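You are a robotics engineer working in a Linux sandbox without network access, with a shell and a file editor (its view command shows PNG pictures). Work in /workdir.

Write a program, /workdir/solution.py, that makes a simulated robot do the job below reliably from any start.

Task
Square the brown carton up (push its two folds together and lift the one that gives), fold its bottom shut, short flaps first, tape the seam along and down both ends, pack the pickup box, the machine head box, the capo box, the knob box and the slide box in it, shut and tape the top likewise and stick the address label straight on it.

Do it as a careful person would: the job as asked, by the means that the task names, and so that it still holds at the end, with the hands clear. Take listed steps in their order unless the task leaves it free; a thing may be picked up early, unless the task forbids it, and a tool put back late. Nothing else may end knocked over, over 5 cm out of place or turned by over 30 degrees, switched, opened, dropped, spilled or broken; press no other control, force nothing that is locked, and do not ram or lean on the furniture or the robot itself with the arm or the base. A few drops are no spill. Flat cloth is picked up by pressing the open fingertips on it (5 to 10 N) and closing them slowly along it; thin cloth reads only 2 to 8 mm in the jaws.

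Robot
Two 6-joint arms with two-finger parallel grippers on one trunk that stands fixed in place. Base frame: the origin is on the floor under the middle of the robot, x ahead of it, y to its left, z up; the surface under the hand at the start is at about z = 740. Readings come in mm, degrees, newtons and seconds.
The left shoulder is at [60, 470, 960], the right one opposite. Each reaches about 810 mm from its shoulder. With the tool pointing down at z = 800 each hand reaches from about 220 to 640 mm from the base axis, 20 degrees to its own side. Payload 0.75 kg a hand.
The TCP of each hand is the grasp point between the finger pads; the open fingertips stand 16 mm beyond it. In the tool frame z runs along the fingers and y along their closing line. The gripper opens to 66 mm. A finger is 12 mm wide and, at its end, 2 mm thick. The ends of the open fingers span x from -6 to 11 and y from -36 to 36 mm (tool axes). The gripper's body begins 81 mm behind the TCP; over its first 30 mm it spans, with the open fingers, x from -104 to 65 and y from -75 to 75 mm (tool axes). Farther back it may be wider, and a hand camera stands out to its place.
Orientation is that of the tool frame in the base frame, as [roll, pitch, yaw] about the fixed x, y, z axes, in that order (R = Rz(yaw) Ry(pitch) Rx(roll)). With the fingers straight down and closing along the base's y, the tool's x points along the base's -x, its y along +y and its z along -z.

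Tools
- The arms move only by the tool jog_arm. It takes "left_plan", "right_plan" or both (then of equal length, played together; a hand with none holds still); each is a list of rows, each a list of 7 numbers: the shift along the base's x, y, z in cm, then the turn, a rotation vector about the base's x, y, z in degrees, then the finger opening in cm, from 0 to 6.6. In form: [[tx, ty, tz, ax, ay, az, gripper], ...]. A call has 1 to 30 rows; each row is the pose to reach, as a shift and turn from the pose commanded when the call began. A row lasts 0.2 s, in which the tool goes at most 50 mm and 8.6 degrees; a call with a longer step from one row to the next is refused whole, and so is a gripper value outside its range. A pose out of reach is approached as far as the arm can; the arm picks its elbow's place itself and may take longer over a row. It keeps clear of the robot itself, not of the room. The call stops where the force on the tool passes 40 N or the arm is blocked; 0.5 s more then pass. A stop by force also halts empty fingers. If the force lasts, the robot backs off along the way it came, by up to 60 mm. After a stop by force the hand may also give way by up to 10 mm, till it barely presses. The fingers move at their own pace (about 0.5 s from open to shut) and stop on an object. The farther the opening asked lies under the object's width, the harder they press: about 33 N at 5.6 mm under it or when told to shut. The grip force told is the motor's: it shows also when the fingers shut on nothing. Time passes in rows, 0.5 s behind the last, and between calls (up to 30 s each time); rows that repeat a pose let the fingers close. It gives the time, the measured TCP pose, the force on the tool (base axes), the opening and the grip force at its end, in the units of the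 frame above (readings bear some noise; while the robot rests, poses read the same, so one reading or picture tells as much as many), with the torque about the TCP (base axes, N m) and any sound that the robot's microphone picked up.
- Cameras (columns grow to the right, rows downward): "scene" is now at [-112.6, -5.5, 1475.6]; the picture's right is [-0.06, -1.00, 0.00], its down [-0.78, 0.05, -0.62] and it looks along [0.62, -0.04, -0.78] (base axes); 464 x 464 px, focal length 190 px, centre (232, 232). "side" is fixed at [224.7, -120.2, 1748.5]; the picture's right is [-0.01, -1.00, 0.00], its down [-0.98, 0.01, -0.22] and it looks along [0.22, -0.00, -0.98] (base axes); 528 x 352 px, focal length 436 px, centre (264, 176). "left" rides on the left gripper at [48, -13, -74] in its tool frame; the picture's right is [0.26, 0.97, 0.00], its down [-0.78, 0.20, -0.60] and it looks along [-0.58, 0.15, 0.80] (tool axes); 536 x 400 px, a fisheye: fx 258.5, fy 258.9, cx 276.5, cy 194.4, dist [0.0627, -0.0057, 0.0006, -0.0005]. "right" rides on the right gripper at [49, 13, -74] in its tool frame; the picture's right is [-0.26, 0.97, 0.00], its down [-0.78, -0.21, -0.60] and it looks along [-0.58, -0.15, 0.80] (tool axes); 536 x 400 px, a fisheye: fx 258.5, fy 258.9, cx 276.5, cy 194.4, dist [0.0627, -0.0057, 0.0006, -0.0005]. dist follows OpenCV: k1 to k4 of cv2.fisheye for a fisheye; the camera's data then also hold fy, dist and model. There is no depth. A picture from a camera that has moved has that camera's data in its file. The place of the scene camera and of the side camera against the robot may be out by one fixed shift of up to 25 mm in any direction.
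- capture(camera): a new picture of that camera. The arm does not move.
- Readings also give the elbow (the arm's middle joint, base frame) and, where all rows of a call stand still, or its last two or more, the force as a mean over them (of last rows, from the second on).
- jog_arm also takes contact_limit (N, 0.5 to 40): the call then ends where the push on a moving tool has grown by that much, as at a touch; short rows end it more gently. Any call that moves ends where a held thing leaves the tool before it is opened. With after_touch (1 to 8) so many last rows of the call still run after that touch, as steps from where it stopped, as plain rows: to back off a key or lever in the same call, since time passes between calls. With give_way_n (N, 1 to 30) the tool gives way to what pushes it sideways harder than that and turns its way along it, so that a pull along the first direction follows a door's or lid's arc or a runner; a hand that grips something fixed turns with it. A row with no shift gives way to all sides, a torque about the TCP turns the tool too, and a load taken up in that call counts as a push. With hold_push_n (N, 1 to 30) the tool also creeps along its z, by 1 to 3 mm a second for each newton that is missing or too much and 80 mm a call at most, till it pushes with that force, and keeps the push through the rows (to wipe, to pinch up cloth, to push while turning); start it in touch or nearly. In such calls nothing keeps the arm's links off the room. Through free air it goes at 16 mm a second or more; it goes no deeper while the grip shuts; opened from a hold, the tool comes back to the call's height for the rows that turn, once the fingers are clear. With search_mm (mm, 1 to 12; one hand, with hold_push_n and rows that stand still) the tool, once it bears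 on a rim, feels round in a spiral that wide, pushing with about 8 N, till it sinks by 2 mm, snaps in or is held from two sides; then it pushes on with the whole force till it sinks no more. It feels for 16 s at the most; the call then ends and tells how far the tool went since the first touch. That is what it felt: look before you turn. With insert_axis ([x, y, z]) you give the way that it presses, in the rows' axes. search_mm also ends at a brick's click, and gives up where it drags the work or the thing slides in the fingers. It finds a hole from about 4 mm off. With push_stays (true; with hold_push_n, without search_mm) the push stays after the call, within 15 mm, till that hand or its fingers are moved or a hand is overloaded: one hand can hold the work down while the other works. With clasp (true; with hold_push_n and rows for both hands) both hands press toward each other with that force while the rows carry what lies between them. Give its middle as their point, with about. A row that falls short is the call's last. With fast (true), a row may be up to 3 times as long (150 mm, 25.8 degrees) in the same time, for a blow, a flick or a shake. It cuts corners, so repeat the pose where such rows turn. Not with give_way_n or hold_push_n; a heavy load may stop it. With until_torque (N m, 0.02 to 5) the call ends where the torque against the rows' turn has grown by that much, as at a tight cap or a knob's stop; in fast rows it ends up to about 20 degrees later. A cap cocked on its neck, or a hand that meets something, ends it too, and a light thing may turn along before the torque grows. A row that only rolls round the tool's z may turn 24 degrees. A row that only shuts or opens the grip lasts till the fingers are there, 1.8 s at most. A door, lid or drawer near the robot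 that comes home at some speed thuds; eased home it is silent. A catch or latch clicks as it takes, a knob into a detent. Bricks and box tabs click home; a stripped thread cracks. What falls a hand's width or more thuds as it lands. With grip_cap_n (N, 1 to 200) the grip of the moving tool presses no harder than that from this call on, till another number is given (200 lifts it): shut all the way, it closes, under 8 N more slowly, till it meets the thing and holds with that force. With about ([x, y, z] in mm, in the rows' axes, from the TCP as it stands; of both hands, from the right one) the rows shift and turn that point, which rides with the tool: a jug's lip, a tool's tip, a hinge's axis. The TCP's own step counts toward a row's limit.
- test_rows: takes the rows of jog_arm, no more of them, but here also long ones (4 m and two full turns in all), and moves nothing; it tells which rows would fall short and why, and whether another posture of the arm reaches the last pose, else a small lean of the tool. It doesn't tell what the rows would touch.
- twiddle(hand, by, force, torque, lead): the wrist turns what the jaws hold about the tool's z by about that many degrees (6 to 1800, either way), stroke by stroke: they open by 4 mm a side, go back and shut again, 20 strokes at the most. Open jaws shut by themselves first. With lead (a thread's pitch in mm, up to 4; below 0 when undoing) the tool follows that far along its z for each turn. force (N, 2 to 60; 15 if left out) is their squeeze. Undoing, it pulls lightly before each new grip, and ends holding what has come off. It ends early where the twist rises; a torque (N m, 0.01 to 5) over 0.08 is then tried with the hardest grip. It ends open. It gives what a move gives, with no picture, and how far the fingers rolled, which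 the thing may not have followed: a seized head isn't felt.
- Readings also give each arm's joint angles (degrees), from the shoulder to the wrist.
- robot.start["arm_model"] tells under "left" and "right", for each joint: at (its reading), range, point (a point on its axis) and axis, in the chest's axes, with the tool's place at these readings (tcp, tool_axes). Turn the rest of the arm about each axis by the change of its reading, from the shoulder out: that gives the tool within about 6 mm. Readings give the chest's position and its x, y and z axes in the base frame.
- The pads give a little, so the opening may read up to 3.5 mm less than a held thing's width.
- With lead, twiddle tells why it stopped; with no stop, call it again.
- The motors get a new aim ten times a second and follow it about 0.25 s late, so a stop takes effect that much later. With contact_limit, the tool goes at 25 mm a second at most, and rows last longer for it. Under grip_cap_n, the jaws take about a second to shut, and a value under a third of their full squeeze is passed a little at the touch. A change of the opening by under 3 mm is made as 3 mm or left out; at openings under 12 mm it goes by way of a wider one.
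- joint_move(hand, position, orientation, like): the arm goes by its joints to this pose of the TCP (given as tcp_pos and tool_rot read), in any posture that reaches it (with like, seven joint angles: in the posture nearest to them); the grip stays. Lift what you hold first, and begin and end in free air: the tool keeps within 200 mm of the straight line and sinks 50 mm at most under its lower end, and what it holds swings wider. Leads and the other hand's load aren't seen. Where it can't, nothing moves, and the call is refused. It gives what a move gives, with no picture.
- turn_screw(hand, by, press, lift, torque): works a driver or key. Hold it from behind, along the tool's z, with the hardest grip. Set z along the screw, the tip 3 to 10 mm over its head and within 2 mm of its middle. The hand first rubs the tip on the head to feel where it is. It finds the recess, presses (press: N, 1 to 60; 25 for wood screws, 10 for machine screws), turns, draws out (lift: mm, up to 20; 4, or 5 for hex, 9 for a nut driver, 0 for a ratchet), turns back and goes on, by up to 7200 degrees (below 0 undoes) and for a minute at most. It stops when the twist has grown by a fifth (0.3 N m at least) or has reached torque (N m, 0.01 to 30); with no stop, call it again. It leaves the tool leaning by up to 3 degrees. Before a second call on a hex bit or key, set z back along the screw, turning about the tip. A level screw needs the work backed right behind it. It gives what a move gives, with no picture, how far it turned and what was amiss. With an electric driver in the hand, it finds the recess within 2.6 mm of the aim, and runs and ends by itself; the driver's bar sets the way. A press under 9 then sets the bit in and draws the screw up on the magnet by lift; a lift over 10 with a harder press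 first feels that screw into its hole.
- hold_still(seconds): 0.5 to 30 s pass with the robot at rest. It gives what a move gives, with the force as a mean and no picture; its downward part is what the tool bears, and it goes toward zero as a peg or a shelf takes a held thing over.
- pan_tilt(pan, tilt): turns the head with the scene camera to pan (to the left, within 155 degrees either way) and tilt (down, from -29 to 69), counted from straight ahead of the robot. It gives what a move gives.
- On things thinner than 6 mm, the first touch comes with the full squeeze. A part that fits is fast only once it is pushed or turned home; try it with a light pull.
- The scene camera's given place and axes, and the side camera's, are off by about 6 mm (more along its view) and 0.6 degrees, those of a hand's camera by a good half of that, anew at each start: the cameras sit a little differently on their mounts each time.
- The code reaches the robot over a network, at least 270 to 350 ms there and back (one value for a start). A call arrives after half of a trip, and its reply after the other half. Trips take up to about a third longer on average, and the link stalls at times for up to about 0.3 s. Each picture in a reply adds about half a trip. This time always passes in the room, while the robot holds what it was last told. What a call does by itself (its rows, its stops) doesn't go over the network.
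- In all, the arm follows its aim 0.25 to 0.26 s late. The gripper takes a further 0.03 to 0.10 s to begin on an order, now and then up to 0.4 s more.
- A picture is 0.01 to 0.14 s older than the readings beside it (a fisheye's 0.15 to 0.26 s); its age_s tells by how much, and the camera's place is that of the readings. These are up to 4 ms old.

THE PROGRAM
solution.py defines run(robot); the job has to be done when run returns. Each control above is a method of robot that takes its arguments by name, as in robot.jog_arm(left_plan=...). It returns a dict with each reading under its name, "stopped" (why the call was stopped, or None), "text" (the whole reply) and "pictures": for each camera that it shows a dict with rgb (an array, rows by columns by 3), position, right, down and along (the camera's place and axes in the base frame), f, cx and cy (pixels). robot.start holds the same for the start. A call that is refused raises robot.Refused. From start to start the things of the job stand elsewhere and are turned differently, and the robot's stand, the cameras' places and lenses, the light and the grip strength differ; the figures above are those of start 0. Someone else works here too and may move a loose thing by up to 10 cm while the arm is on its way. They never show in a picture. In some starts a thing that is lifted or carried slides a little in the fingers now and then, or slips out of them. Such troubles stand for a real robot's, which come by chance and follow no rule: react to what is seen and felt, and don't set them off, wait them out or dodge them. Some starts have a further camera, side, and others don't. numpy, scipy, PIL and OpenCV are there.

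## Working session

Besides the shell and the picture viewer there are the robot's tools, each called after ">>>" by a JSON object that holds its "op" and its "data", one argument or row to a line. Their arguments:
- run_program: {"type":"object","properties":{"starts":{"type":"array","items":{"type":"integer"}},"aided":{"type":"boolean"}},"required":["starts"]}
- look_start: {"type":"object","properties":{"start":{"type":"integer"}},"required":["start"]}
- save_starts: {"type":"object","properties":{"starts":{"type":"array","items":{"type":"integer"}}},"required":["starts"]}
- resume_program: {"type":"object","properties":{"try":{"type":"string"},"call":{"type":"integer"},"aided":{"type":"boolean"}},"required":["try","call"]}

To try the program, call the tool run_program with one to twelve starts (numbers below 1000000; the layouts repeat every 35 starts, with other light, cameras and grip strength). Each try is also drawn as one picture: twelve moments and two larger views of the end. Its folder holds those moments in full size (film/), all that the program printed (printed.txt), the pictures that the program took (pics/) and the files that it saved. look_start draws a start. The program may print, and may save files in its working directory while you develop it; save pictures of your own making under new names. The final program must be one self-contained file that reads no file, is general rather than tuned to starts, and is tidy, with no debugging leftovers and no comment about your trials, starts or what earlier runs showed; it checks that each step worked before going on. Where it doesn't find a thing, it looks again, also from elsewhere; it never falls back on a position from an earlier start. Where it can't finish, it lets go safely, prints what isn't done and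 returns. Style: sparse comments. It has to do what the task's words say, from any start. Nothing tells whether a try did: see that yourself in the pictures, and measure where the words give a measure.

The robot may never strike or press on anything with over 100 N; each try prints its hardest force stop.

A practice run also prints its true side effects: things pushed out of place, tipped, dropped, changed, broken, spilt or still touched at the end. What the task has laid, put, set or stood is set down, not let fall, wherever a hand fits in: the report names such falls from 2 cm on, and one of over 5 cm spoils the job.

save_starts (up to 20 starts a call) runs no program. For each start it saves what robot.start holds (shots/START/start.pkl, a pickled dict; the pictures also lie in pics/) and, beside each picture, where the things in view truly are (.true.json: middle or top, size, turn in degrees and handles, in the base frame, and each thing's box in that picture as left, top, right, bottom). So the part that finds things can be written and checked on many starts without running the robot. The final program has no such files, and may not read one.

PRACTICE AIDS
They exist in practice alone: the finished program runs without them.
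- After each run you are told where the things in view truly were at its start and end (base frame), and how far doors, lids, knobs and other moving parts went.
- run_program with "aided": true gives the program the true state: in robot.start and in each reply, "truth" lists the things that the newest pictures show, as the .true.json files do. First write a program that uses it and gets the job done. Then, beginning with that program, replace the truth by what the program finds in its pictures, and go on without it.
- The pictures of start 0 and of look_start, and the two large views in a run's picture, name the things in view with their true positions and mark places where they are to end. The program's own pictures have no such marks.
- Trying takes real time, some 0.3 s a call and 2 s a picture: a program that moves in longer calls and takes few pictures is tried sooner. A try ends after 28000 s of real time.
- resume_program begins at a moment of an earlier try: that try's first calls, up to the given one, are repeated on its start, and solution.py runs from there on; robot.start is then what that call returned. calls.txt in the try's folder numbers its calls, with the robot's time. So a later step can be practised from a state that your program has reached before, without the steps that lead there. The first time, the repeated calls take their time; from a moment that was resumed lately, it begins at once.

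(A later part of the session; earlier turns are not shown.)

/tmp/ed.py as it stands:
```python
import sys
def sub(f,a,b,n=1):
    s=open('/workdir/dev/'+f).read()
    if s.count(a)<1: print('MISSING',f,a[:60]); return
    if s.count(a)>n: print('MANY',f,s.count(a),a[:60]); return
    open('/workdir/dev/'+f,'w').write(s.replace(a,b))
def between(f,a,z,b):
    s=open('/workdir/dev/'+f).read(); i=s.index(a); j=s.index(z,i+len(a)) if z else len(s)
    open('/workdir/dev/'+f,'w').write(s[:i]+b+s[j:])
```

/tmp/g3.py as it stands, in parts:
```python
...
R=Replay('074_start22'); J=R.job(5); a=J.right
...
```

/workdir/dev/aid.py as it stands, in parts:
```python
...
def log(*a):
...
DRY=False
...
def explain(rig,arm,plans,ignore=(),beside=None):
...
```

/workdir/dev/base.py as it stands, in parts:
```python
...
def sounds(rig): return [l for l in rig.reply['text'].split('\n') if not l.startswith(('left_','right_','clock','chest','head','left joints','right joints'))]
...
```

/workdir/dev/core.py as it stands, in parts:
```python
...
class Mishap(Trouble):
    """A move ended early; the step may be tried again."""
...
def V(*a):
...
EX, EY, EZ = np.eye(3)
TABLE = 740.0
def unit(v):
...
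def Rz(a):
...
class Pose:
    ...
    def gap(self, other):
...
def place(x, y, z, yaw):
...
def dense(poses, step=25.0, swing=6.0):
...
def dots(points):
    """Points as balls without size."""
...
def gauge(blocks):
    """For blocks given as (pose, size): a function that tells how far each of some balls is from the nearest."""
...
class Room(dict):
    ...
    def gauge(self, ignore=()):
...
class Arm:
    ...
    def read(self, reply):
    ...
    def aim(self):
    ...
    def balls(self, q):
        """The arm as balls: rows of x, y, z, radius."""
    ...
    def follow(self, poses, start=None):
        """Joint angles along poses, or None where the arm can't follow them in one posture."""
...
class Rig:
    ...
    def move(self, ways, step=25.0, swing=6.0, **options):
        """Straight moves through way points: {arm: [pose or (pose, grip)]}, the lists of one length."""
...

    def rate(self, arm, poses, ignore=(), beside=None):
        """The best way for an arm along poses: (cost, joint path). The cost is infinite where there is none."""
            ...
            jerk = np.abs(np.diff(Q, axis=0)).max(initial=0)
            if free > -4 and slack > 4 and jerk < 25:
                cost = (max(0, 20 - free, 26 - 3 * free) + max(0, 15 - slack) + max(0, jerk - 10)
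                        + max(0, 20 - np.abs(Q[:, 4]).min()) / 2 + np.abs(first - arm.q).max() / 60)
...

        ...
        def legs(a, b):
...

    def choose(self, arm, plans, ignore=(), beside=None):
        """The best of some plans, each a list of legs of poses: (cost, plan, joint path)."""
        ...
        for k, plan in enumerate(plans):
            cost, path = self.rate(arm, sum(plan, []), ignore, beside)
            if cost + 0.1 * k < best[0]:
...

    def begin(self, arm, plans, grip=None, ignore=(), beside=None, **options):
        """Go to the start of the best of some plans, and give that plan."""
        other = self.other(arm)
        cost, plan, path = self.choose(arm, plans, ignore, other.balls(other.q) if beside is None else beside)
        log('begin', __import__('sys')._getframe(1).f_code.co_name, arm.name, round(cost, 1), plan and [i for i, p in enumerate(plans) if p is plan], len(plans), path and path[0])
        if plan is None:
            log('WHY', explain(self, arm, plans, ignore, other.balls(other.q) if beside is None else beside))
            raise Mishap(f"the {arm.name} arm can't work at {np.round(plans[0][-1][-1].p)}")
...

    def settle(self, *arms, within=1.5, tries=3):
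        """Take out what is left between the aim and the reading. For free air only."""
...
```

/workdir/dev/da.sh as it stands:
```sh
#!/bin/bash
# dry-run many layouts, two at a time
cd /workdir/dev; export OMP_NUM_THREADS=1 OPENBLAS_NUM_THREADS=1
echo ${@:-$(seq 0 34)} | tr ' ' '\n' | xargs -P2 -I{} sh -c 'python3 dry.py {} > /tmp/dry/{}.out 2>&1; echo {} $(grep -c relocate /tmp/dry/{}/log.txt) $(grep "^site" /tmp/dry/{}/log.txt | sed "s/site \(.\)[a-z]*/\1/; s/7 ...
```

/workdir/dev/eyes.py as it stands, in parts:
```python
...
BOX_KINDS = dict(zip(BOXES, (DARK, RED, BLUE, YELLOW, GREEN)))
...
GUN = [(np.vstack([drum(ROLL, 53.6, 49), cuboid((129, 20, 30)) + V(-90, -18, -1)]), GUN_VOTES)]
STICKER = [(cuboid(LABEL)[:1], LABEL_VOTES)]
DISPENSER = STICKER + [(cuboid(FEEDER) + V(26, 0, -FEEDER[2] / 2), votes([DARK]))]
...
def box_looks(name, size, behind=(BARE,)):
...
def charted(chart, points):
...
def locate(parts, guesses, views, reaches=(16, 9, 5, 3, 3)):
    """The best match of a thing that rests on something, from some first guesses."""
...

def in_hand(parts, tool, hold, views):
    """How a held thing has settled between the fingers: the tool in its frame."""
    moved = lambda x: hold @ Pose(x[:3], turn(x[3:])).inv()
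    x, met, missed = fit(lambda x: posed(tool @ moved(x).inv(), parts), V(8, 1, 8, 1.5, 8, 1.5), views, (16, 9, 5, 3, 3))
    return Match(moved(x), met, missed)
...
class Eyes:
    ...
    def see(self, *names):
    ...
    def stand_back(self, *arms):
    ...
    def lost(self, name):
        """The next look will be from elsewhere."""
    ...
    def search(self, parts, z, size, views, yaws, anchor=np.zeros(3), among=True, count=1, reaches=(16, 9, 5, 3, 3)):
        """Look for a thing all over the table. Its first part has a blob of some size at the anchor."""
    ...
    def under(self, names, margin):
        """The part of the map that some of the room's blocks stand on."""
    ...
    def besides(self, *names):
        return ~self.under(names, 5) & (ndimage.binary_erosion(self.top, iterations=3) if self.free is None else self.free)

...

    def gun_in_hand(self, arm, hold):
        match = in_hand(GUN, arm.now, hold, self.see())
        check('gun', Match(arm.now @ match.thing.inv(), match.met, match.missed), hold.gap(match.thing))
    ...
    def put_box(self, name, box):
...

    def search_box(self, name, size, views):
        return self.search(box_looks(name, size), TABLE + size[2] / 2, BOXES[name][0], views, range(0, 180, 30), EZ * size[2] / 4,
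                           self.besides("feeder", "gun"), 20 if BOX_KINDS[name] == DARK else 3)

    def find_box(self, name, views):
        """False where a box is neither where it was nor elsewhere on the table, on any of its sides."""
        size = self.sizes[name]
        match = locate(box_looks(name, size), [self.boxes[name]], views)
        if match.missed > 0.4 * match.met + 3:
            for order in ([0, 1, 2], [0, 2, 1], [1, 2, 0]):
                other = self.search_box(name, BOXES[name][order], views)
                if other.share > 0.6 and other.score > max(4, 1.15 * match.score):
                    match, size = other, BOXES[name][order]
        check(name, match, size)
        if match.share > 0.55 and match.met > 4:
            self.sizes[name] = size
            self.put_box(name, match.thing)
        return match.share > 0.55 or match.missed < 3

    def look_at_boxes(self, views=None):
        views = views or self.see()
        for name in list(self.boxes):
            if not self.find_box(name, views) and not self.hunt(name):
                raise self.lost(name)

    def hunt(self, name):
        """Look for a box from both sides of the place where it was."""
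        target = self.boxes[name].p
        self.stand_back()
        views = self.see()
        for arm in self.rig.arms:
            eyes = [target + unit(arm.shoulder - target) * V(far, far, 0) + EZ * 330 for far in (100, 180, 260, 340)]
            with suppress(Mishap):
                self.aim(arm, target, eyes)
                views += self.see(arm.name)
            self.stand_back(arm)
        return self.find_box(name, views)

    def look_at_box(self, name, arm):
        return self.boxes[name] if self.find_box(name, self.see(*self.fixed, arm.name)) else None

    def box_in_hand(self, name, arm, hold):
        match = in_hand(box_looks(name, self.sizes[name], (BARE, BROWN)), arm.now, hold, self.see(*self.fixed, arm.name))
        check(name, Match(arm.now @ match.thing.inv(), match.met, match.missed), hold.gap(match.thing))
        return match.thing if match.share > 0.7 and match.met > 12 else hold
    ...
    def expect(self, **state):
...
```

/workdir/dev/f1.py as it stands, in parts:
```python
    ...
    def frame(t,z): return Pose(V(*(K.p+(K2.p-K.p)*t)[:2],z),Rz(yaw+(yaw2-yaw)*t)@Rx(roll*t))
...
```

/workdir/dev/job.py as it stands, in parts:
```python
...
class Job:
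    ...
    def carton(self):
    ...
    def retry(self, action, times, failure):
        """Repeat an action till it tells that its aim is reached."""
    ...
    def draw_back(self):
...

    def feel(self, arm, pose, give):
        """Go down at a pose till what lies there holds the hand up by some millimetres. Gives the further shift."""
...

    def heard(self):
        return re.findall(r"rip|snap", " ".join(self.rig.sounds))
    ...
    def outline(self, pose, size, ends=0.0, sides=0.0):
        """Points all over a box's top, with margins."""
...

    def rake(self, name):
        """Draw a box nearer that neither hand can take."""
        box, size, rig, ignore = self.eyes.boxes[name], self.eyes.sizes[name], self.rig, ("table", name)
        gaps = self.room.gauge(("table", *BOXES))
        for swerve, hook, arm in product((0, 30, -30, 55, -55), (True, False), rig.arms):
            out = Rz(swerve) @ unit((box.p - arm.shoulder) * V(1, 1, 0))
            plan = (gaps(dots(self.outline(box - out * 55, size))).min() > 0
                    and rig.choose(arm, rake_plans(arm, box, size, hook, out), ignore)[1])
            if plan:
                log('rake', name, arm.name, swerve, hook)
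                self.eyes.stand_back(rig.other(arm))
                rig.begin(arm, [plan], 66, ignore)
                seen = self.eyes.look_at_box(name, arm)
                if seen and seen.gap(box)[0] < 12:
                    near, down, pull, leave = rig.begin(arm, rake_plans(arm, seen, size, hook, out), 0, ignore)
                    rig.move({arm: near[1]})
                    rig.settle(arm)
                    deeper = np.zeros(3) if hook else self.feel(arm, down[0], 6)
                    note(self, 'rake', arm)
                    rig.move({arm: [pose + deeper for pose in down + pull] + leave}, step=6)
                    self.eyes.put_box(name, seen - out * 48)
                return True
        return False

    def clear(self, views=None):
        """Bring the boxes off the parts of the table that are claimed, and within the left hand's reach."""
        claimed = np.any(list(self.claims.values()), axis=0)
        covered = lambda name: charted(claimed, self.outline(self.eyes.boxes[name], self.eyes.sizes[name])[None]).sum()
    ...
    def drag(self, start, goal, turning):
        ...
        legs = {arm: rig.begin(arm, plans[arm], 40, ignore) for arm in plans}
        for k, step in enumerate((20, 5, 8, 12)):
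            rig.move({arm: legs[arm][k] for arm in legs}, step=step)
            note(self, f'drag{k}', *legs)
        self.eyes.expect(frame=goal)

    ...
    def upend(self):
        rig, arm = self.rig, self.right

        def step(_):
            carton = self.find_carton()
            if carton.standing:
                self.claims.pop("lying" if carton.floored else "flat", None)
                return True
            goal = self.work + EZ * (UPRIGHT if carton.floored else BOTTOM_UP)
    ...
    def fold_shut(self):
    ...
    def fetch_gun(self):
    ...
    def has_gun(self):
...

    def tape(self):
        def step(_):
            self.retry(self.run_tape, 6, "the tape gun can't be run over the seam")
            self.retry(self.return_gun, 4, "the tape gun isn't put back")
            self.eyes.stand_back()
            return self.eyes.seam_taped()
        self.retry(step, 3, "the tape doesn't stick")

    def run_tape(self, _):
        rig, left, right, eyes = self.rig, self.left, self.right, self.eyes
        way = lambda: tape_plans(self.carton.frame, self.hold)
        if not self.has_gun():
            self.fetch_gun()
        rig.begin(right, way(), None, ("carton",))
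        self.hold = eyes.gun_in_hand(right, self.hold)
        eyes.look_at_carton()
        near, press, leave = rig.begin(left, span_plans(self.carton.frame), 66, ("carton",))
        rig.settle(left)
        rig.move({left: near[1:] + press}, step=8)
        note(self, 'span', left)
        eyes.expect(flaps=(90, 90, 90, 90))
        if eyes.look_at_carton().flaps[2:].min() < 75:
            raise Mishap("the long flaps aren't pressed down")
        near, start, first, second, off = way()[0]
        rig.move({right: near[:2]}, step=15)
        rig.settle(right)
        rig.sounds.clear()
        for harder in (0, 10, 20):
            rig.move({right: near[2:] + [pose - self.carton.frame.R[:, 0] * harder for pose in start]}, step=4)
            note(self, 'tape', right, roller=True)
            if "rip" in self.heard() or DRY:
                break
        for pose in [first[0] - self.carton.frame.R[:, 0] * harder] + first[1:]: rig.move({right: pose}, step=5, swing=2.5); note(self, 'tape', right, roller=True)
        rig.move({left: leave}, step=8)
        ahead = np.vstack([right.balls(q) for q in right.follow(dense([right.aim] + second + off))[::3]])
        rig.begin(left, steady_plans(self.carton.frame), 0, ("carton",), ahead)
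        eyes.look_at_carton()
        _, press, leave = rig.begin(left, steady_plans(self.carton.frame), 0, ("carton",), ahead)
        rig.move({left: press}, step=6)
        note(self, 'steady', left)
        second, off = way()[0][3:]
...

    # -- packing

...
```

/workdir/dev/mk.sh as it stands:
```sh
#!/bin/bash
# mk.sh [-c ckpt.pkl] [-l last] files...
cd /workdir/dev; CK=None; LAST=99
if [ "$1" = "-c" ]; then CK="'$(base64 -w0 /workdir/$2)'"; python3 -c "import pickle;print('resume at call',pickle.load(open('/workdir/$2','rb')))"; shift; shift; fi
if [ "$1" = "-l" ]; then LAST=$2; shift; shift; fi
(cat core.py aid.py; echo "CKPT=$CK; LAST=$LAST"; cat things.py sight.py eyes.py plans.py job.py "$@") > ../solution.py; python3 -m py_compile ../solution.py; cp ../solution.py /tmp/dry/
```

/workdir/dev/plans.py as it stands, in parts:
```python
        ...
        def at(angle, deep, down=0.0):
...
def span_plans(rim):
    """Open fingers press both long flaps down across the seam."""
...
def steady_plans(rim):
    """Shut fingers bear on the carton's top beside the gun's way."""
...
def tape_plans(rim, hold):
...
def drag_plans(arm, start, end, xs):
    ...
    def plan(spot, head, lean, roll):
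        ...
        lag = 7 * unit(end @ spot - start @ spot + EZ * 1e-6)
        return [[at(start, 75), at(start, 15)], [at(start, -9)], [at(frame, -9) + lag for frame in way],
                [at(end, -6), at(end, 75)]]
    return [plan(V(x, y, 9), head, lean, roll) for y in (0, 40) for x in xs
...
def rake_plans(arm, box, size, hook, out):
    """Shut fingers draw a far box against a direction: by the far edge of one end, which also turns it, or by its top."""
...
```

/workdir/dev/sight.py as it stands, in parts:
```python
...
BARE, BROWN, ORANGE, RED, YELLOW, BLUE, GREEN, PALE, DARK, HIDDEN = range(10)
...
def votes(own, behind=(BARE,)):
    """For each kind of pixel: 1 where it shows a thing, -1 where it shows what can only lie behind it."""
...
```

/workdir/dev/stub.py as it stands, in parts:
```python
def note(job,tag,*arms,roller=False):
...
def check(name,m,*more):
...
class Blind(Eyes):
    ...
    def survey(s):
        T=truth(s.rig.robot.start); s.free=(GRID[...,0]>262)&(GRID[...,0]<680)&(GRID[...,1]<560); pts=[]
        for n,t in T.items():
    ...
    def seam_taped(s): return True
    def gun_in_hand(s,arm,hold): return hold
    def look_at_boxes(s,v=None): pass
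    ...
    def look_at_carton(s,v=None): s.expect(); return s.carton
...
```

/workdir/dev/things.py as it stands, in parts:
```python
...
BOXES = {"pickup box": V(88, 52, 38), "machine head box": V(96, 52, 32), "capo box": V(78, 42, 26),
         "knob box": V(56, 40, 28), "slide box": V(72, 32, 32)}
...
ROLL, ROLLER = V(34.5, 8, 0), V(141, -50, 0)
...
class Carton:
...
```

```bash
cat > /tmp/e1.py <<'EOF'
exec(open('/tmp/ed.py').read())
# hysteresis
sub('core.py','def rate(self, arm, poses, ignore=(), beside=None):','def rate(self, arm, poses, ignore=(), beside=None, lenient=False):')
sub('core.py','if free > -4 and slack > 4 and jerk < 25:','if free > (-12 if lenient else -4) and slack > (1.5 if lenient else 4) and jerk < (32 if lenient else 25):')
sub('core.py','def choose(self, arm, plans, ignore=(), beside=None):','def choose(self, arm, plans, ignore=(), beside=None, lenient=False):')
sub('core.py','cost, path = self.rate(arm, sum(plan, []), ignore, beside)','cost, path = self.rate(arm, sum(plan, []), ignore, beside, lenient)')
sub('core.py','''        cost, plan, path = self.choose(arm, plans, ignore, other.balls(other.q) if beside is None else beside)
''','''        beside = other.balls(other.q) if beside is None else beside
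        cost, plan, path = self.choose(arm, plans, ignore, beside, lenient=True)
''')
sub('core.py',"explain(self, arm, plans, ignore, other.balls(other.q) if beside is None else beside)","explain(self, arm, plans, ignore, beside)")
sub('core.py','''                cost = (max(0, 20 - free, 26 - 3 * free) + max(0, 15 - slack) + max(0, jerk - 10)''','''                cost = (max(0, 20 - free, 26 - 3 * free) + max(0, 15 - slack, 51 - 10 * slack) + max(0, jerk - 10)''')
# feel
between('job.py','    def feel(self','    def heard','''    def feel(self, poses, push):
        """Go down from some poses till each hand bears with some force on what lies there. Gives the further shifts."""
        idle, shifts = {arm: arm.force[2] for arm in poses}, {arm: np.zeros(3) for arm in poses}
        for _ in range(12):
            lacking = {arm: push - (arm.force[2] - idle[arm]) for arm in poses if arm.force[2] - idle[arm] < push - 2}
            if not lacking:
                break
            for arm in lacking:
                shifts[arm] = shifts[arm] - EZ * np.clip(lacking[arm] / 2.5, 2, 4)
            self.rig.move({arm: poses[arm] + shifts[arm] for arm in lacking})
        return shifts

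''')
sub('job.py','''        for k, step in enumerate((20, 5, 8, 12)):
            rig.move({arm: legs[arm][k] for arm in legs}, step=step)
            note(self, f'drag{k}', *legs)
''','''        rig.move({arm: legs[arm][0] for arm in legs}, step=15)
        deeper = self.feel({arm: legs[arm][0][-1] for arm in legs}, 11)
        note(self, 'drag1', *legs)
        rig.move({arm: [pose + deeper[arm] for pose in legs[arm][1]] for arm in legs}, step=8)
        note(self, 'drag2', *legs)
        rig.move({arm: legs[arm][2] for arm in legs}, step=12)
''')
sub('plans.py','''        return [[at(start, 75), at(start, 15)], [at(start, -9)], [at(frame, -9) + lag for frame in way],
                [at(end, -6), at(end, 75)]]''','''        return [[at(start, 75), at(start, 13)], [at(frame, 13) + lag for frame in way], [at(end, 0), at(end, 75)]]''')
between('job.py','    def rake(self','    def clear(','''    def rake(self, name):
        """Draw a box nearer that neither hand can take, clear of the other boxes if that can be done."""
        box, size, rig, ignore = self.eyes.boxes[name], self.eyes.sizes[name], self.rig, ("table", name)
        for shoved, swerve, hook, arm in product(((), BOXES), (0, 30, -30, 55, -55), (True, False), rig.arms):
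            out = Rz(swerve) @ unit((box.p - arm.shoulder) * V(1, 1, 0))
            ahead = self.outline(box - out * 55, size)
            if self.room.gauge((*ignore, *shoved))(dots(ahead)).min() < 0 or not charted(self.eyes.top, ahead[None] - EX * 25).all():
                continue
            plan = rig.choose(arm, rake_plans(arm, box, size, hook, out), ignore)[1]
            if plan:
                log('rake', name, arm.name, swerve, hook, len(shoved))
                self.eyes.stand_back(rig.other(arm))
                rig.begin(arm, [plan], 66, ignore)
                seen = self.eyes.look_at_box(name, arm)
                if seen and seen.gap(box)[0] < 12:
                    near, down, pull, leave = rig.begin(arm, rake_plans(arm, seen, size, hook, out), 0, ignore)
                    rig.move({arm: near[1]})
                    rig.settle(arm)
                    rig.move({arm: down[0] + EZ * (0 if hook else 12)}, step=6)
                    deeper = np.zeros(3) if hook else self.feel({arm: arm.aim}, 9)[arm] + EZ * 12
                    note(self, 'raking', arm)
                    rig.move({arm: [pull[0] + deeper] + leave}, step=6)
                    self.eyes.put_box(name, seen - out * 48)
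                return True
        return False

''')
# boxes
between('eyes.py','    def search_box(self','    def box_in_hand','''    def search_box(self, name, size, views):
        others = [other for other in self.boxes if other != name and BOX_KINDS[name] == DARK]
        return self.search(box_looks(name, size), TABLE + size[2] / 2, BOXES[name][0], views, range(0, 180, 30), EZ * size[2] / 4,
                           self.besides("feeder", "gun", *others), 20 if BOX_KINDS[name] == DARK else 3)

    def find_box(self, name, views, anywhere=False):
        """False where a box isn't where it was; or, looked for anywhere, nor elsewhere on the table on any of its sides."""
        size = self.sizes[name]
        match = locate(box_looks(name, size), [self.boxes[name]], views)
        doubtful = match.missed > 0.4 * match.met + 3
        for order in ([0, 1, 2], [0, 2, 1], [1, 2, 0]) if doubtful and anywhere else ():
            other = self.search_box(name, BOXES[name][order], views)
            if other.share > 0.6 and other.score > max(4, 1.15 * match.score):
                match, size = other, BOXES[name][order]
        check(name, match, size)
        if doubtful and not anywhere:
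            return False
        if match.share > 0.55 and match.met > 4:
            self.sizes[name] = size
            self.put_box(name, match.thing)
        return match.share > 0.55 or match.missed < 3

    def look_at_boxes(self, views=None):
        views = views or self.see()
        astray = [name for name in reversed(BOXES) if name in self.boxes and not self.find_box(name, views)]
        if astray:
            self.stand_back()
            views = self.see()
        for name in astray:
            if not self.find_box(name, views, True) and not self.find_box(name, views + self.hunt(name), True):
                raise self.lost(name)

    def hunt(self, name):
        """Pictures from both sides of the place where a box was."""
        target, views = self.boxes[name].p, []
        for arm in self.rig.arms:
            eyes = [target + unit(arm.shoulder - target) * V(far, far, 0) + EZ * 330 for far in (100, 180, 260, 340)]
            with suppress(Mishap):
                self.aim(arm, target, eyes)
                views += self.see(arm.name)
            self.stand_back(arm)
        return views

    def look_at_box(self, name, arm):
        return self.boxes[name] if self.find_box(name, self.see(*self.fixed, arm.name)) else None

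''')
sub('eyes.py','''        return ~self.under(names, 5) & (ndimage.binary_erosion(self.top, iterations=3) if self.free is None else self.free)''',
'''        region = ndimage.binary_erosion(self.top, iterations=3) if self.free is None else ndimage.binary_dilation(self.free, iterations=4)
        return region & ~self.under(names, 5)''')
# gun in hand
sub('eyes.py','''STICKER = [(cuboid''','''HELD_GUN = [(np.vstack([GUN[0][0], place(107, -13, 0, -61.3) @ cuboid((106, 1, 48)), drum(ROLLER, 11, 48)]),
             votes([RED, ORANGE, BROWN], (BARE, PALE)))]
STICKER = [(cuboid''')
sub('eyes.py','def in_hand(parts, tool, hold, views):','def in_hand(parts, tool, hold, views, spread):')
sub('eyes.py','V(8, 1, 8, 1.5, 8, 1.5), views, (16, 9, 5, 3, 3))','spread, views, (16, 12, 9, 5, 3, 3))')
sub('eyes.py','in_hand(GUN, arm.now, hold, self.see())','in_hand(HELD_GUN, arm.now, hold, self.see(), V(6, 2, 6, 2.5, 8, 2.5))')
sub('eyes.py',"arm.now, hold, self.see(*self.fixed, arm.name))\n","arm.now, hold, self.see(*self.fixed, arm.name),\n                        V(8, 1, 8, 1.5, 8, 1.5))\n")
EOF
python3 /tmp/e1.py; cat /tmp/g3.py | cut -c1-200; cat /workdir/dev/rp.py | cut -c1-200
```

```text
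exec(open('/workdir/dev/rp.py').read())
R=Replay('074_start22'); J=R.job(5); a=J.right
hold=Pose((-52,-18.4,2),pointing(0,48,180))
body=np.vstack([drum(ROLL,53.6,49),cuboid((129,20,30))+V(-90,-18,-1),place(107,-13,0,-61.3)@cuboid((106,1,48)),drum(ROLLER,11,48)])
P=[(body,votes([RED,ORANGE,BROWN],(BARE,PALE)))]
for n in (355,366):
  vs=R.batch(n); t=R.T['red tape gun']
  for use in ([0,1,2,3],[0,2,3],[0,1,2],[0,2]):
    moved=lambda x: hold@Pose(x[:3],turn(x[3:])).inv()
    try: V_=[vs[i] for i in use]
    except IndexError: continue
    x,met,missed=fit(lambda x: posed(a.now@moved(x).inv(),P),V(6,3,6,4,8,4),V_,(16,12,9,5,3,3))
    g=a.now@moved(x).inv(); print(n,[v.name[:2] for v in V_],x,round(met),round(missed),g.p-t['centre'],g@V(-93,-17.5,0)-t['handles'][0],round(np.degrees(np.arccos(g.R[2,2])),1),round(g.yaw), J.carton
    if n==355 and use==[0,2,3]: draw(vs,[g@body],g@V(40,0,0),200,kinds=False,size=330)
# offline replay helpers
import sys,glob,pickle,json,runpy,base64,os,numpy as np,cv2
from PIL import Image
os.chdir('/tmp/dry')
G=runpy.run_path('/tmp/dry/solution.py')['run'].__globals__; globals().update(G)
class Replay:
    Refused=Exception
    def __init__(s,name):
        s.run=glob.glob('/workdir/runs/'+name+'*')[0]; f=open(s.run+'/looks.pkl','rb'); L=[]
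        while True:
            try: L.append(pickle.load(f))
            except EOFError: break
        P=sorted(glob.glob(s.run+'/pics/*.png'),key=lambda p:(int(p.split('/')[-1].split('_')[0]),p)); P=[p for p in P if '/000_' not in p]
        s.L={l[0]:(*l[1:],p) for l,p in zip(L[::-1],P[::-1])}; s.start={}
    def job(s,ck):
        G['CKPT']=base64.b64encode(open(f'{s.run}/ck_{ck}.pkl','rb').read()); s.J=restore(s); return s.J
    def capture(s,camera):
        c,R,T,p=s.L[s.at]; d=json.load(open(p[:-3]+'json')); d['rgb']=np.array(Image.open(p).convert('RGB'))
        return {'pictures':{c:d}}
    def views(s,*ns):
        out=[]; s.T={}
        for n in ns:
            s.at=n; c,R,T,p=s.L[n]
            if R:
                for a in s.J.rig.arms: a.read(R); a.q=a.q_now
            s.T.update({t['name']:t for t in T or []}); out+=s.J.eyes.see(c)
        return out
    def batch(s,n):
        ns=[n]
        while ns[0]-1 in s.L and s.L[ns[0]-1][0] not in [s.L[k][0] for k in ns]: ns.insert(0,ns[0]-1)
        return s.views(*ns)
PAL=np.array([(60,110,70),(150,110,60),(255,140,0),(220,0,0),(255,255,0),(0,80,255),(0,255,0),(235,235,235),(20,20,20),(120,0,140)],np.uint8)
def draw(views,shapes=(),at=None,half=110,kinds=True,size=400,both=False):
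    rows=[]
    for mode in ((0,1) if both else (int(kinds),)):
      ims=[]
      for v in views:
        im=PAL[v.kind] if mode else np.clip(v.colour*np.array([90,110,85]),0,255).astype(np.uint8)
        c=v.project(at) if at is not None else np.array(im.shape[1::-1])/2; h=half*(v.zoom(at) if at is not None else 1); k=size/2/h
        M=np.array([[k,0,size/2-k*c[0]],[0,k,size/2-k*c[1]]]); im=cv2.warpAffine(im,M,(size,size),flags=cv2.INTER_NEAREST if mode else cv2.INTER_CUBIC)
        for faces,col in zip(shapes,[(0,255,255),(255,0,255),(255,255,255)]):
            p,al=edge_points(faces); px=(v.project(p-al/2)-c)*k+size/2; m=np.zeros((size,size),np.uint8)
            for poly in px.reshape(len(faces),-1,2): cv2.fillPoly(m,[np.round(poly).astype(np.int32)],1)
            cv2.drawContours(im,cv2.findContours(m,cv2.RETR_LIST,cv2.CHAIN_APPROX_NONE)[0],-1,col,1)
        ims.append(im)
      rows.append(np.hstack(ims))
    Image.fromarray(np.vstack(rows)).save('/workdir/v/a.png')
```

```bash
cat > /tmp/e2.py <<'EOF'
exec(open('/tmp/ed.py').read())
sub('eyes.py','self.find_box(name, self.see(*self.fixed, arm.name)) else None','self.find_box(name, self.see(*self.fixed, arm.name), True) else None')
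sub('job.py','''        rig, arm = self.rig, self.right
        if not self.has_gun():
            self.fetch_gun()
        tool = self.gun_home @ self.hold
''','''        rig, arm = self.rig, self.right
        if self.gun_home is None:
            return True
        if not self.has_gun():
            self.fetch_gun()
        tool = self.gun_home @ self.hold
''')
between('job.py','    def tape(self):','    # -- packing','''    def tape(self):
        def step(attempt):
            if attempt:
                self.fold_shut()
            try:
                self.retry(self.start_tape, 4, "the tape doesn't take")
                self.run_tape()
            except Trouble as trouble:
                print("trying again:", trouble)
                log('MISHAP', trouble)
                self.draw_back()
            self.retry(self.return_gun, 4, "the tape gun isn't put back")
            self.eyes.stand_back()
            return self.eyes.seam_taped()
        self.retry(step, 4, "the seam isn't taped")

    def start_tape(self, _):
        """With the flaps held down, press the tape's end on the carton's wall and draw it up to the rim."""
        rig, left, right, eyes = self.rig, self.left, self.right, self.eyes
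        if not self.has_gun():
            self.fetch_gun()
        for _ in range(3):
            rig.begin(right, tape_plans(self.carton.frame, self.hold), None, ("carton",))
            views, hold = eyes.see(), self.hold
            self.hold = eyes.gun_in_hand(right, hold, views)
            if max(hold.gap(self.hold)) < 4:
                break
        eyes.look_at_carton(views)
        near, press, _ = rig.begin(left, span_plans(self.carton.frame), 66, ("carton",))
        rig.settle(left)
        rig.move({left: near[1:] + press}, step=8)
        note(self, 'span', left)
        eyes.expect(flaps=(90, 90, 90, 90))
        if eyes.look_at_carton().flaps[2:].min() < 75:
            raise Mishap("the long flaps aren't pressed down")
        near, start = tape_plans(self.carton.frame, self.hold)[0][:2]
        rig.move({right: near[:2]}, step=15)
        rig.settle(right)
        rig.sounds.clear()
        for harder in (0, 8):
            rig.move({right: near[2:] + [pose - self.carton.frame.R[:, 0] * harder for pose in start]}, step=4)
            note(self, 'tape', right, roller=True)
            if "rip" in self.heard() or DRY:
                return True
        rig.move({right: near[1]}, step=8)
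        raise Mishap("no tape comes off the roll")

    def run_tape(self):
        """Once the tape sticks, the gun has to go on to where it cuts it."""
        rig, left, right = self.rig, self.left, self.right

        def roll(poses, step):
            for pose in poses:
                with suppress(Mishap):
                    rig.move({right: pose}, step=step, swing=step / 2)
                note(self, 'tape', right, roller=True)
        first, second, off = tape_plans(self.carton.frame, self.hold)[0][2:]
        roll(first, 5)
        try:
            rig.move({left: span_plans(self.carton.frame)[0][2][0].p - left.aim.p + left.aim if 0 else left.aim + EZ * 70}, step=8)
            ahead = np.vstack([right.balls(q) for q in (right.follow(dense([right.aim] + second + off)) or [right.q])[::3]])
            rig.begin(left, steady_plans(self.carton.frame), 0, ("carton",), ahead)
            self.eyes.look_at_carton()
            rig.move({left: rig.begin(left, steady_plans(self.carton.frame), 0, ("carton",), ahead)[1]}, step=6)
            note(self, 'steady', left)
        except Mishap as mishap:
            log('MISHAP', mishap)
            self.eyes.stand_back(left)
        second, off = tape_plans(self.carton.frame, self.hold)[0][3:]
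        roll(second, 5)
        roll(off, 8)
        rig.move({left: left.aim + EZ * 78}, step=10)
        self.eyes.stand_back(left)

''')
sub('job.py',"span_plans(self.carton.frame)[0][2][0].p - left.aim.p + left.aim if 0 else ","")
sub('eyes.py','''    def gun_in_hand(self, arm, hold):
        match = in_hand(HELD_GUN, arm.now, hold, self.see(),''','''    def gun_in_hand(self, arm, hold, views=None):
        match = in_hand(HELD_GUN, arm.now, hold, views or self.see(),''')
sub('stub.py','def gun_in_hand(s,arm,hold)','def gun_in_hand(s,arm,hold,v=None)')
EOF
python3 /tmp/e2.py; cd /workdir/dev; ./mk.sh stub.py; sed -i 's/V(6,3,6,4,8,4)/V(6,2,6,2.5,8,2.5)/' /tmp/g3.py; python3 /tmp/g3.py | cut -c1-160; time ./da.sh 3 22 26 20
```

```text
355 ['sc', 'si', 'le', 'ri'] [ 3.4 -2.3  2.9 -0.2 -7.3 -0.9] 202 55 [-0.5  2.1 -2.9] [-0.3  3.1 -4.1] 96.9 102 [171.2  19.2  37.9] [ -0.3 -56.9  -6.9]
355 ['sc', 'le', 'ri'] [ 3.3 -2.2  3.1  0.4 -7.7 -0.3] 162 43 [-0.1  2.3 -2.8] [-0.4  3.2 -4.1] 97.1 100 [171.6  21.4  38. ] [ -1.2 -56.8  -7.1]
355 ['sc', 'si', 'le'] [ 3.8 -3.2  1.5  5.4 -5.7  9.5] 156 69 [-5.9 -1.  -3. ] [ 1.3  0.6 -4. ] 92.3 110 [166.5  19.3  41.3] [-11.  -56.2  -2.3]
355 ['sc', 'le'] [ 3.8 -2.7  1.7  9.5 -4.7 16. ] 147 68 [-9.3 -1.3 -3.2] [ 1.9  0.5 -4.2] 89.2 113 [164.3  21.4  42.5] [-17.9 -54.4   0.8]
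366 ['sc', 'si', 'le'] [ 1.2 -2.7  2.5 -1.3 -7.1 -0.5] 221 62 [ 1.9  2.5 -3.4] [ 2.8  2.3 -4.6] 96.6 105 [169.8  20.1  39. ] [  0.  -56.9  -6.6]
366 ['sc', 'le'] [ 1.6 -2.7  3.  -1.8 -7.3 -0.3] 163 36 [ 1.7  3.2 -4. ] [ 2.9  2.1 -5.3] 96.8 105 [168.1  20.5  39.2] [  0.1 -56.9  -6.8]
3 10 s 15 [ 378 -182 ] -52 80 l 24 [ 422 -170 ] -66 40 f 48 [ 370 -250 ] -96 34 dry ok, clock 1328
22 3 s 18 [ 378 -182 ] -52 182 l 16 [ 452 -170 ] -66 167 f 34 [ 370 -160 ] -104 52 AttributeError: 'NoneType' object has no attribute 'astype'
20 3 s 16 [ 378 -182 ] -52 191 l 11 [ 452 -170 ] -66 168 f 21 [450 -70 ] -96 82 AttributeError: 'NoneType' object has no attribute 'astype'
26 13 s 16 [ 378 -182 ] -52 42 l 35 [ 422 -200 ] -66 28 f 90 [ 350 -250 ] -104 14 dry ok, clock 1434
real	1m5.290s
user	2m4.873s
sys	0m0.221s
```

```bash
cd /workdir/dev; sed -i 's/s.free=(GRID\[...,0\]>262)/s.top=GRID[...,0]>245; s.free=(GRID[...,0]>262)/' stub.py; python3 - <<'EOF'
exec(open('/tmp/ed.py').read())
sub('job.py','        for _ in range(12):\n            lacking','        for _ in range(4 if DRY else 8):\n            lacking')
EOF
./mk.sh stub.py; ./da.sh 22 20
```

```text
20 10 s 16 [ 378 -182 ] -52 191 l 11 [ 452 -170 ] -66 168 f 21 [450 -70 ] -96 82 dry ok, clock 1299
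22 8 s 18 [ 378 -182 ] -52 182 l 16 [ 452 -170 ] -66 167 f 34 [ 370 -160 ] -104 52 dry ok, clock 1273
```

>>> {"op": "run_program", "data": {
  "starts": [22,3,26,13],
  "aided": true
}}

```text
start 22: the program ran to its end; ended at 1908 s after 1031 calls; force stops 0; side effects: none; picture: runs/075_start22/film.png
truly, at the start (base frame, mm): pickup box middle [332.0, 221.0, 759.0], turned 83.0 degrees; brown carton inside top [390.0, -175.0, 823.0], turned -77.0 degrees; machine head box middle [437.0, 58.0, 756.0], turned -4.0 degrees; capo box middle [306.0, 29.0, 753.0], turned -17.0 degrees; knob box middle [589.0, -37.0, 754.0], turned -111.0 degrees; slide box middle [611.0, 70.0, 756.0], turned -28.0 degrees; address label middle [519.0, 185.0, 815.0], turned -96.0 degrees; machine head middle [354.0, 739.0, 765.0], turned 0.0 degrees; machine head middle [298.0, 739.0, 765.0], turned 0.0 degrees; machine head middle [354.0, 844.0, 765.0], turned 0.0 degrees; machine head middle [298.0, 844.0, 765.0], turned 0.0 degrees; bass neck middle [568.0, 719.0, 752.0], turned -90.0 degrees; brown carton front bottom flap middle [344.0, -185.0, 742.0], turned to 0.0 degrees (shut 90.0, open 0.0); brown carton left bottom flap middle [339.0, -145.0, 748.0], turned to 0.0 degrees (shut 90.0, open 0.0); brown carton back bottom flap middle [379.0, -341.0, 751.0], turned to 0.0 degrees (shut 90.0, open 0.0); brown carton left wall middle [424.0, -126.0, 748.0], turned to 2.0 degrees (shut 90.0, open 0.0)
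truly, at the end (base frame, mm): brown carton middle [448.0, -117.0, 792.0], turned -53.0 degrees; address label middle [354.0, -197.0, 845.0], turned -142.0 degrees; brown carton left top flap middle [336.0, -103.0, 839.0], turned to 89.9 degrees (shut 90.0, open 0.0); label feeder middle [543.0, 185.0, 777.0], turned -98.0 degrees; brown carton left wall middle [311.0, -71.0, 792.0], turned to 87.6 degrees (shut 90.0, open 0.0); brown carton right top flap middle [432.0, -234.0, 839.0], turned to 89.9 degrees (shut 90.0, open 0.0); brown carton front top flap middle [415.0, -141.0, 843.0], turned to 90.0 degrees (shut 90.0, open 0.0); brown carton back top flap middle [353.0, -196.0, 843.0], turned to 90.2 degrees (shut 90.0, open 0.0); brown carton right wall middle [457.0, -266.0, 792.0], turned to 87.6 degrees (shut 90.0, open 0.0); red tape gun middle [527.0, -563.0, 769.0], turned -6.0 degrees; brown carton back wall middle [321.0, -220.0, 792.0], turned to 92.4 degrees (shut 90.0, open 0.0)
truly, parts that move: brown carton front bottom flap turns from 90 (shut) to 0 (open) degrees: 0 at the start, -5.3 to 90.3 on the way, 90 at the end; brown carton left bottom flap turns from 90 (shut) to 0 (open) degrees: 0 at the start, 0 to 92.1 on the way, 89.7 at the end; brown carton back bottom flap turns from 90 (shut) to 0 (open) degrees: 0 at the start, -3.1 to 90.3 on the way, 90 at the end; brown carton left wall turns from 90 (shut) to 0 (open) degrees: 2 at the start, 2 to 91.5 on the way, 87.6 at the end; brown carton back wall turns from 90 (shut) to 0 (open) degrees: 178 at the start, 88.5 to 178 on the way, 92.4 at the end; brown carton left top flap turns from 90 (shut) to 0 (open) degrees: 0 at the start, 0 to 93.3 on the way, 89.9 at the end; brown carton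 front top flap turns from 90 (shut) to 0 (open) degrees: 0 at the start, -40.9 to 90.3 on the way, 90 at the end; brown carton back top flap turns from 90 (shut) to 0 (open) degrees: 0 at the start, -36.7 to 90.5 on the way, 90.2 at the end
trying again: the slide box isn't gripped

start 3: the program ran to its end; ended at 2069 s after 1134 calls; force stops 0; side effects: none; picture: runs/075_start3/film.png
truly, at the start (base frame, mm): brown carton middle [428.0, -295.0, 742.0], turned -90.0 degrees; pickup box middle [332.0, 25.0, 759.0], turned -36.0 degrees; brown carton inside top [384.0, -295.0, 823.0], turned -90.0 degrees; machine head box middle [425.0, 101.0, 756.0], turned 89.0 degrees; capo box middle [350.0, -109.0, 753.0], turned -120.0 degrees; knob box middle [346.0, 160.0, 754.0], turned 94.0 degrees; slide box middle [463.0, -110.0, 756.0], turned 166.0 degrees; address label middle [527.0, 24.0, 815.0], turned -93.0 degrees; label feeder middle [553.0, 22.0, 777.0], turned -93.0 degrees; brown carton left wall middle [428.0, -255.0, 748.0], turned to 2.0 degrees (shut 90.0, open 0.0); brown carton left bottom flap middle [340.0, -256.0, 748.0], turned to 0.0 degrees (shut 90.0, open 0.0); brown carton front bottom flap middle [337.0, -296.0, 742.0], turned to 0.0 degrees (shut 90.0, open 0.0); brown carton back wall middle [429.0, -455.0, 751.0], turned to 178.0 degrees (shut 90.0, open 0.0); brown carton back bottom flap middle [338.0, -456.0, 751.0], turned to 0.0 degrees (shut 90.0, open 0.0); brown carton left top flap middle [515.0, -254.0, 748.0], turned to 0.0 degrees (shut 90.0, open 0.0); brown carton front top flap middle [519.0, -294.0, 742.0], turned to 0.0 degrees (shut 90.0, open 0.0)
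truly, at the end (base frame, mm): brown carton middle [451.0, -121.0, 792.0], turned -52.0 degrees; address label middle [357.0, -200.0, 845.0], turned -140.0 degrees; brown carton left top flap middle [340.0, -109.0, 839.0], turned to 89.9 degrees (shut 90.0, open 0.0); brown carton left wall middle [314.0, -77.0, 792.0], turned to 87.6 degrees (shut 90.0, open 0.0); brown carton right top flap middle [437.0, -239.0, 839.0], turned to 90.0 degrees (shut 90.0, open 0.0); brown carton back top flap middle [358.0, -201.0, 843.0], turned to 90.2 degrees (shut 90.0, open 0.0); label feeder middle [553.0, 22.0, 777.0], turned -93.0 degrees; brown carton front top flap middle [419.0, -146.0, 843.0], turned to 90.1 degrees (shut 90.0, open 0.0); brown carton right wall middle [463.0, -270.0, 792.0], turned to 87.6 degrees (shut 90.0, open 0.0); brown carton back wall middle [326.0, -226.0, 792.0], turned to 92.4 degrees (shut 90.0, open 0.0); red tape gun middle [532.0, -688.0, 769.0], turned 24.0 degrees
truly, parts that move: brown carton left wall turns from 90 (shut) to 0 (open) degrees: 2 at the start, 2 to 93 on the way, 87.6 at the end; brown carton left bottom flap turns from 90 (shut) to 0 (open) degrees: 0 at the start, 0 to 90 on the way, 89.7 at the end; brown carton front bottom flap turns from 90 (shut) to 0 (open) degrees: 0 at the start, -5.9 to 90.3 on the way, 90 at the end; brown carton back wall turns from 90 (shut) to 0 (open) degrees: 178 at the start, 87 to 178 on the way, 92.4 at the end; brown carton back bottom flap turns from 90 (shut) to 0 (open) degrees: 0 at the start, -3.4 to 90.3 on the way, 90 at the end; brown carton left top flap turns from 90 (shut) to 0 (open) degrees: 0 at the start, 0 to 93.4 on the way, 89.9 at the end; brown carton front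 top flap turns from 90 (shut) to 0 (open) degrees: 0 at the start, -35.3 to 90.3 on the way, 90.1 at the end; brown carton back top flap turns from 90 (shut) to 0 (open) degrees: 0 at the start, -33.7 to 90.4 on the way, 90.2 at the end
trying again: no tape comes off the roll
trying again: the right arm can't work at [ 288.  -61. 1198.]
trying again: the right arm can't work at [ 288.  -61. 1198.]
trying again: the right arm can't work at [ 288.  -61. 1198.]
trying again: the tape doesn't take
trying again: out of reach

start 26: the program ran to its end; ended at 878 s after 475 calls; force stops 2, the hardest at 44 N; side effects: none; picture: runs/075_start26/film.png
truly, at the start (base frame, mm): pickup box middle [303.0, 52.0, 759.0], turned -8.0 degrees; brown carton inside top [365.0, -330.0, 823.0], turned -90.0 degrees; machine head box middle [420.0, -19.0, 756.0], turned -99.0 degrees; capo box middle [320.0, -138.0, 753.0], turned -2.0 degrees; knob box middle [470.0, -165.0, 754.0], turned -99.0 degrees; slide box middle [635.0, -149.0, 756.0], turned 179.0 degrees; address label middle [520.0, -30.0, 815.0], turned -90.0 degrees; machine head middle [354.0, 538.0, 765.0], turned 0.0 degrees; machine head middle [354.0, 643.0, 765.0], turned 0.0 degrees; machine head middle [298.0, 538.0, 765.0], turned 0.0 degrees; machine head middle [298.0, 643.0, 765.0], turned 0.0 degrees; brown carton left bottom flap middle [323.0, -290.0, 748.0], turned to 0.0 degrees (shut 90.0, open 0.0); brown carton front bottom flap middle [319.0, -330.0, 742.0], turned to 0.0 degrees (shut 90.0, open 0.0); brown carton left wall middle [410.0, -290.0, 748.0], turned to 2.0 degrees (shut 90.0, open 0.0); bass neck middle [568.0, 518.0, 752.0], turned -90.0 degrees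; brown carton back bottom flap middle [319.0, -490.0, 751.0], turned to 0.0 degrees (shut 90.0, open 0.0)
truly, at the end (base frame, mm): brown carton middle [344.0, -285.0, 742.0], turned -60.0 degrees; pickup box middle [350.0, 268.0, 759.0], turned 90.0 degrees; machine head box middle [275.0, 193.0, 756.0], turned -92.0 degrees; capo box middle [318.0, 357.0, 753.0], turned 61.0 degrees; knob box middle [303.0, 100.0, 754.0], turned -150.0 degrees; slide box middle [362.0, 151.0, 756.0], turned -120.0 degrees; address label middle [520.0, -30.0, 815.0], turned -90.0 degrees; brown carton back bottom flap middle [274.0, -344.0, 911.0], turned to -7.0 degrees (shut 90.0, open 0.0); brown carton right bottom flap middle [334.0, -441.0, 824.0], turned to -0.0 degrees (shut 90.0, open 0.0); brown carton back wall middle [353.0, -298.0, 905.0], turned to 95.9 degrees (shut 90.0, open 0.0); brown carton right wall middle [410.0, -397.0, 824.0], turned to 84.1 degrees (shut 90.0, open 0.0); brown carton back top flap middle [431.0, -253.0, 912.0], turned to -10.4 degrees (shut 90.0, open 0.0); brown carton right top flap middle [486.0, -354.0, 823.0], turned to -1.2 degrees (shut 90.0, open 0.0); brown carton left top flap middle [368.0, -157.0, 822.0], turned to 22.1 degrees (shut 90.0, open 0.0); brown carton left bottom flap middle [228.0, -246.0, 822.0], turned to 32.0 degrees (shut 90.0, open 0.0); brown carton left wall middle [287.0, -186.0, 824.0], turned to 84.1 degrees (shut 90.0, open 0.0)
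truly, parts that move: brown carton left bottom flap turns from 90 (shut) to 0 (open) degrees: 0 at the start, 0 to 84 on the way, 32 at the end; brown carton front bottom flap turns from 90 (shut) to 0 (open) degrees: 0 at the start, -3.8 to 0.1 on the way, -0.9 at the end; brown carton left wall turns from 90 (shut) to 0 (open) degrees: 2 at the start, 2 to 125.7 on the way, 84.1 at the end; brown carton back bottom flap turns from 90 (shut) to 0 (open) degrees: 0 at the start, -20.9 to 0 on the way, -7 at the end; brown carton back wall turns from 90 (shut) to 0 (open) degrees: 178 at the start, 54.3 to 178 on the way, 95.9 at the end; brown carton left top flap turns from 90 (shut) to 0 (open) degrees: 0 at the start, 0 to 44.5 on the way, 22.1 at the end; brown carton front top flap turns from 90 (shut) to 0 (open) degrees: 0 at the start, 0 to 0.3 on the way, 0.3 at the end; brown carton back top flap turns from 90 (shut) to 0 (open) degrees: 0 at the start, -30.1 to 0 on the way, -10.4 at the end
trying again: stopped in row 11 (right hand): the force on the tool passed its limit at 44 N (the readings are from after the stop); the commanded pose is now the measured one
trying again: the left arm can't work at [459. -53. 769.]
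trying again: the left arm can't work at [460. -53. 769.]
trying again: the left arm can't work at [459. -53. 769.]
trying again: stopped in row 3 (right hand): the force on the tool passed its limit at 40 N (the readings are from after the stop); the commanded pose is now the measured one
trying again: the carton isn't to be seen
trying again: the carton isn't to be seen
trying again: the carton isn't to be seen
trying again: the right arm can't work at [ 447. -138. 1047.]
trying again: the right arm can't work at [ 448. -139. 1047.]
TROUBLE 3 the carton isn't stood on end

start 13: the program ran to its end; ended at 1047 s after 590 calls; force stops 0; side effects: none; picture: runs/075_start13/film.png
truly, at the start (base frame, mm): pickup box middle [351.0, 77.0, 759.0], turned -50.0 degrees; brown carton inside top [425.0, -235.0, 823.0], turned -80.0 degrees; machine head box middle [483.0, 89.0, 756.0], turned 179.0 degrees; capo box middle [464.0, 222.0, 753.0], turned -45.0 degrees; knob box middle [445.0, -37.0, 754.0], turned 57.0 degrees; slide box middle [669.0, -123.0, 756.0], turned -25.0 degrees; address label middle [609.0, 91.0, 815.0], turned -121.0 degrees; brown carton front bottom flap middle [379.0, -242.0, 742.0], turned to 0.0 degrees (shut 90.0, open 0.0); brown carton left bottom flap middle [376.0, -202.0, 748.0], turned to 0.0 degrees (shut 90.0, open 0.0); brown carton back bottom flap middle [406.0, -400.0, 751.0], turned to 0.0 degrees (shut 90.0, open 0.0); brown carton left wall middle [462.0, -187.0, 748.0], turned to 2.0 degrees (shut 90.0, open 0.0); brown carton back wall middle [496.0, -385.0, 751.0], turned to 178.0 degrees (shut 90.0, open 0.0); brown carton front top flap middle [559.0, -212.0, 742.0], turned to 0.0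 degrees (shut 90.0, open 0.0); brown carton left top flap middle [548.0, -173.0, 748.0], turned to 0.0 degrees (shut 90.0, open 0.0); brown carton back top flap middle [586.0, -369.0, 751.0], turned to 0.0 degrees (shut 90.0, open 0.0); red tape gun middle [506.0, -615.0, 769.0], turned -9.0 degrees
truly, at the end (base frame, mm): brown carton middle [442.0, -130.0, 792.0], turned -54.0 degrees; pickup box middle [382.0, 267.0, 759.0], turned -179.0 degrees; brown carton inside top [376.0, -178.0, 748.0], turned -54.0 degrees; machine head box middle [382.0, 355.0, 756.0], turned -180.0 degrees; capo box middle [464.0, 222.0, 753.0], turned -45.0 degrees; knob box middle [372.0, 178.0, 754.0], turned 59.0 degrees; slide box middle [501.0, 295.0, 756.0], turned 180.0 degrees; address label middle [609.0, 91.0, 815.0], turned -121.0 degrees; brown carton left top flap middle [307.0, -82.0, 880.0], turned to 0.7 degrees (shut 90.0, open 0.0); brown carton right top flap middle [449.0, -279.0, 880.0], turned to -0.0 degrees (shut 90.0, open 0.0); brown carton back top flap middle [304.0, -237.0, 882.0], turned to -15.8 degrees (shut 90.0, open 0.0); brown carton front top flap middle [452.0, -123.0, 882.0], turned to -16.8 degrees (shut 90.0, open 0.0); brown carton left wall middle [307.0, -81.0, 792.0], turned to 87.6 degrees (shut 90.0, open 0.0); brown carton right wall middle [449.0, -279.0, 792.0], turned to 87.6 degrees (shut 90.0, open 0.0); brown carton back wall middle [313.0, -230.0, 792.0], turned to 92.4 degrees (shut 90.0, open 0.0); red tape gun middle [512.0, -622.0, 769.0], turned -7.0 degrees
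truly, parts that move: brown carton front bottom flap turns from 90 (shut) to 0 (open) degrees: 0 at the start, -3.9 to 90.3 on the way, 90 at the end; brown carton left bottom flap turns from 90 (shut) to 0 (open) degrees: 0 at the start, 0 to 90 on the way, 89.7 at the end; brown carton back bottom flap turns from 90 (shut) to 0 (open) degrees: 0 at the start, -2 to 90.3 on the way, 90 at the end; brown carton left wall turns from 90 (shut) to 0 (open) degrees: 2 at the start, 2 to 92 on the way, 87.6 at the end; brown carton back wall turns from 90 (shut) to 0 (open) degrees: 178 at the start, 88 to 178 on the way, 92.4 at the end; brown carton front top flap turns from 90 (shut) to 0 (open) degrees: 0 at the start, -38.8 to 5.1 on the way, -16.8 at the end; brown carton left top flap turns from 90 (shut) to 0 (open) degrees: 0 at the start, 0 to 0.7 on the way, 0.7 at the end; brown carton back top flap turns from 90 (shut) to 0 (open) degrees: 0 at the start, -37.2 to 3.5 on the way, -15.8 at the end
TROUBLE 9 the pickup box is out of reach
```

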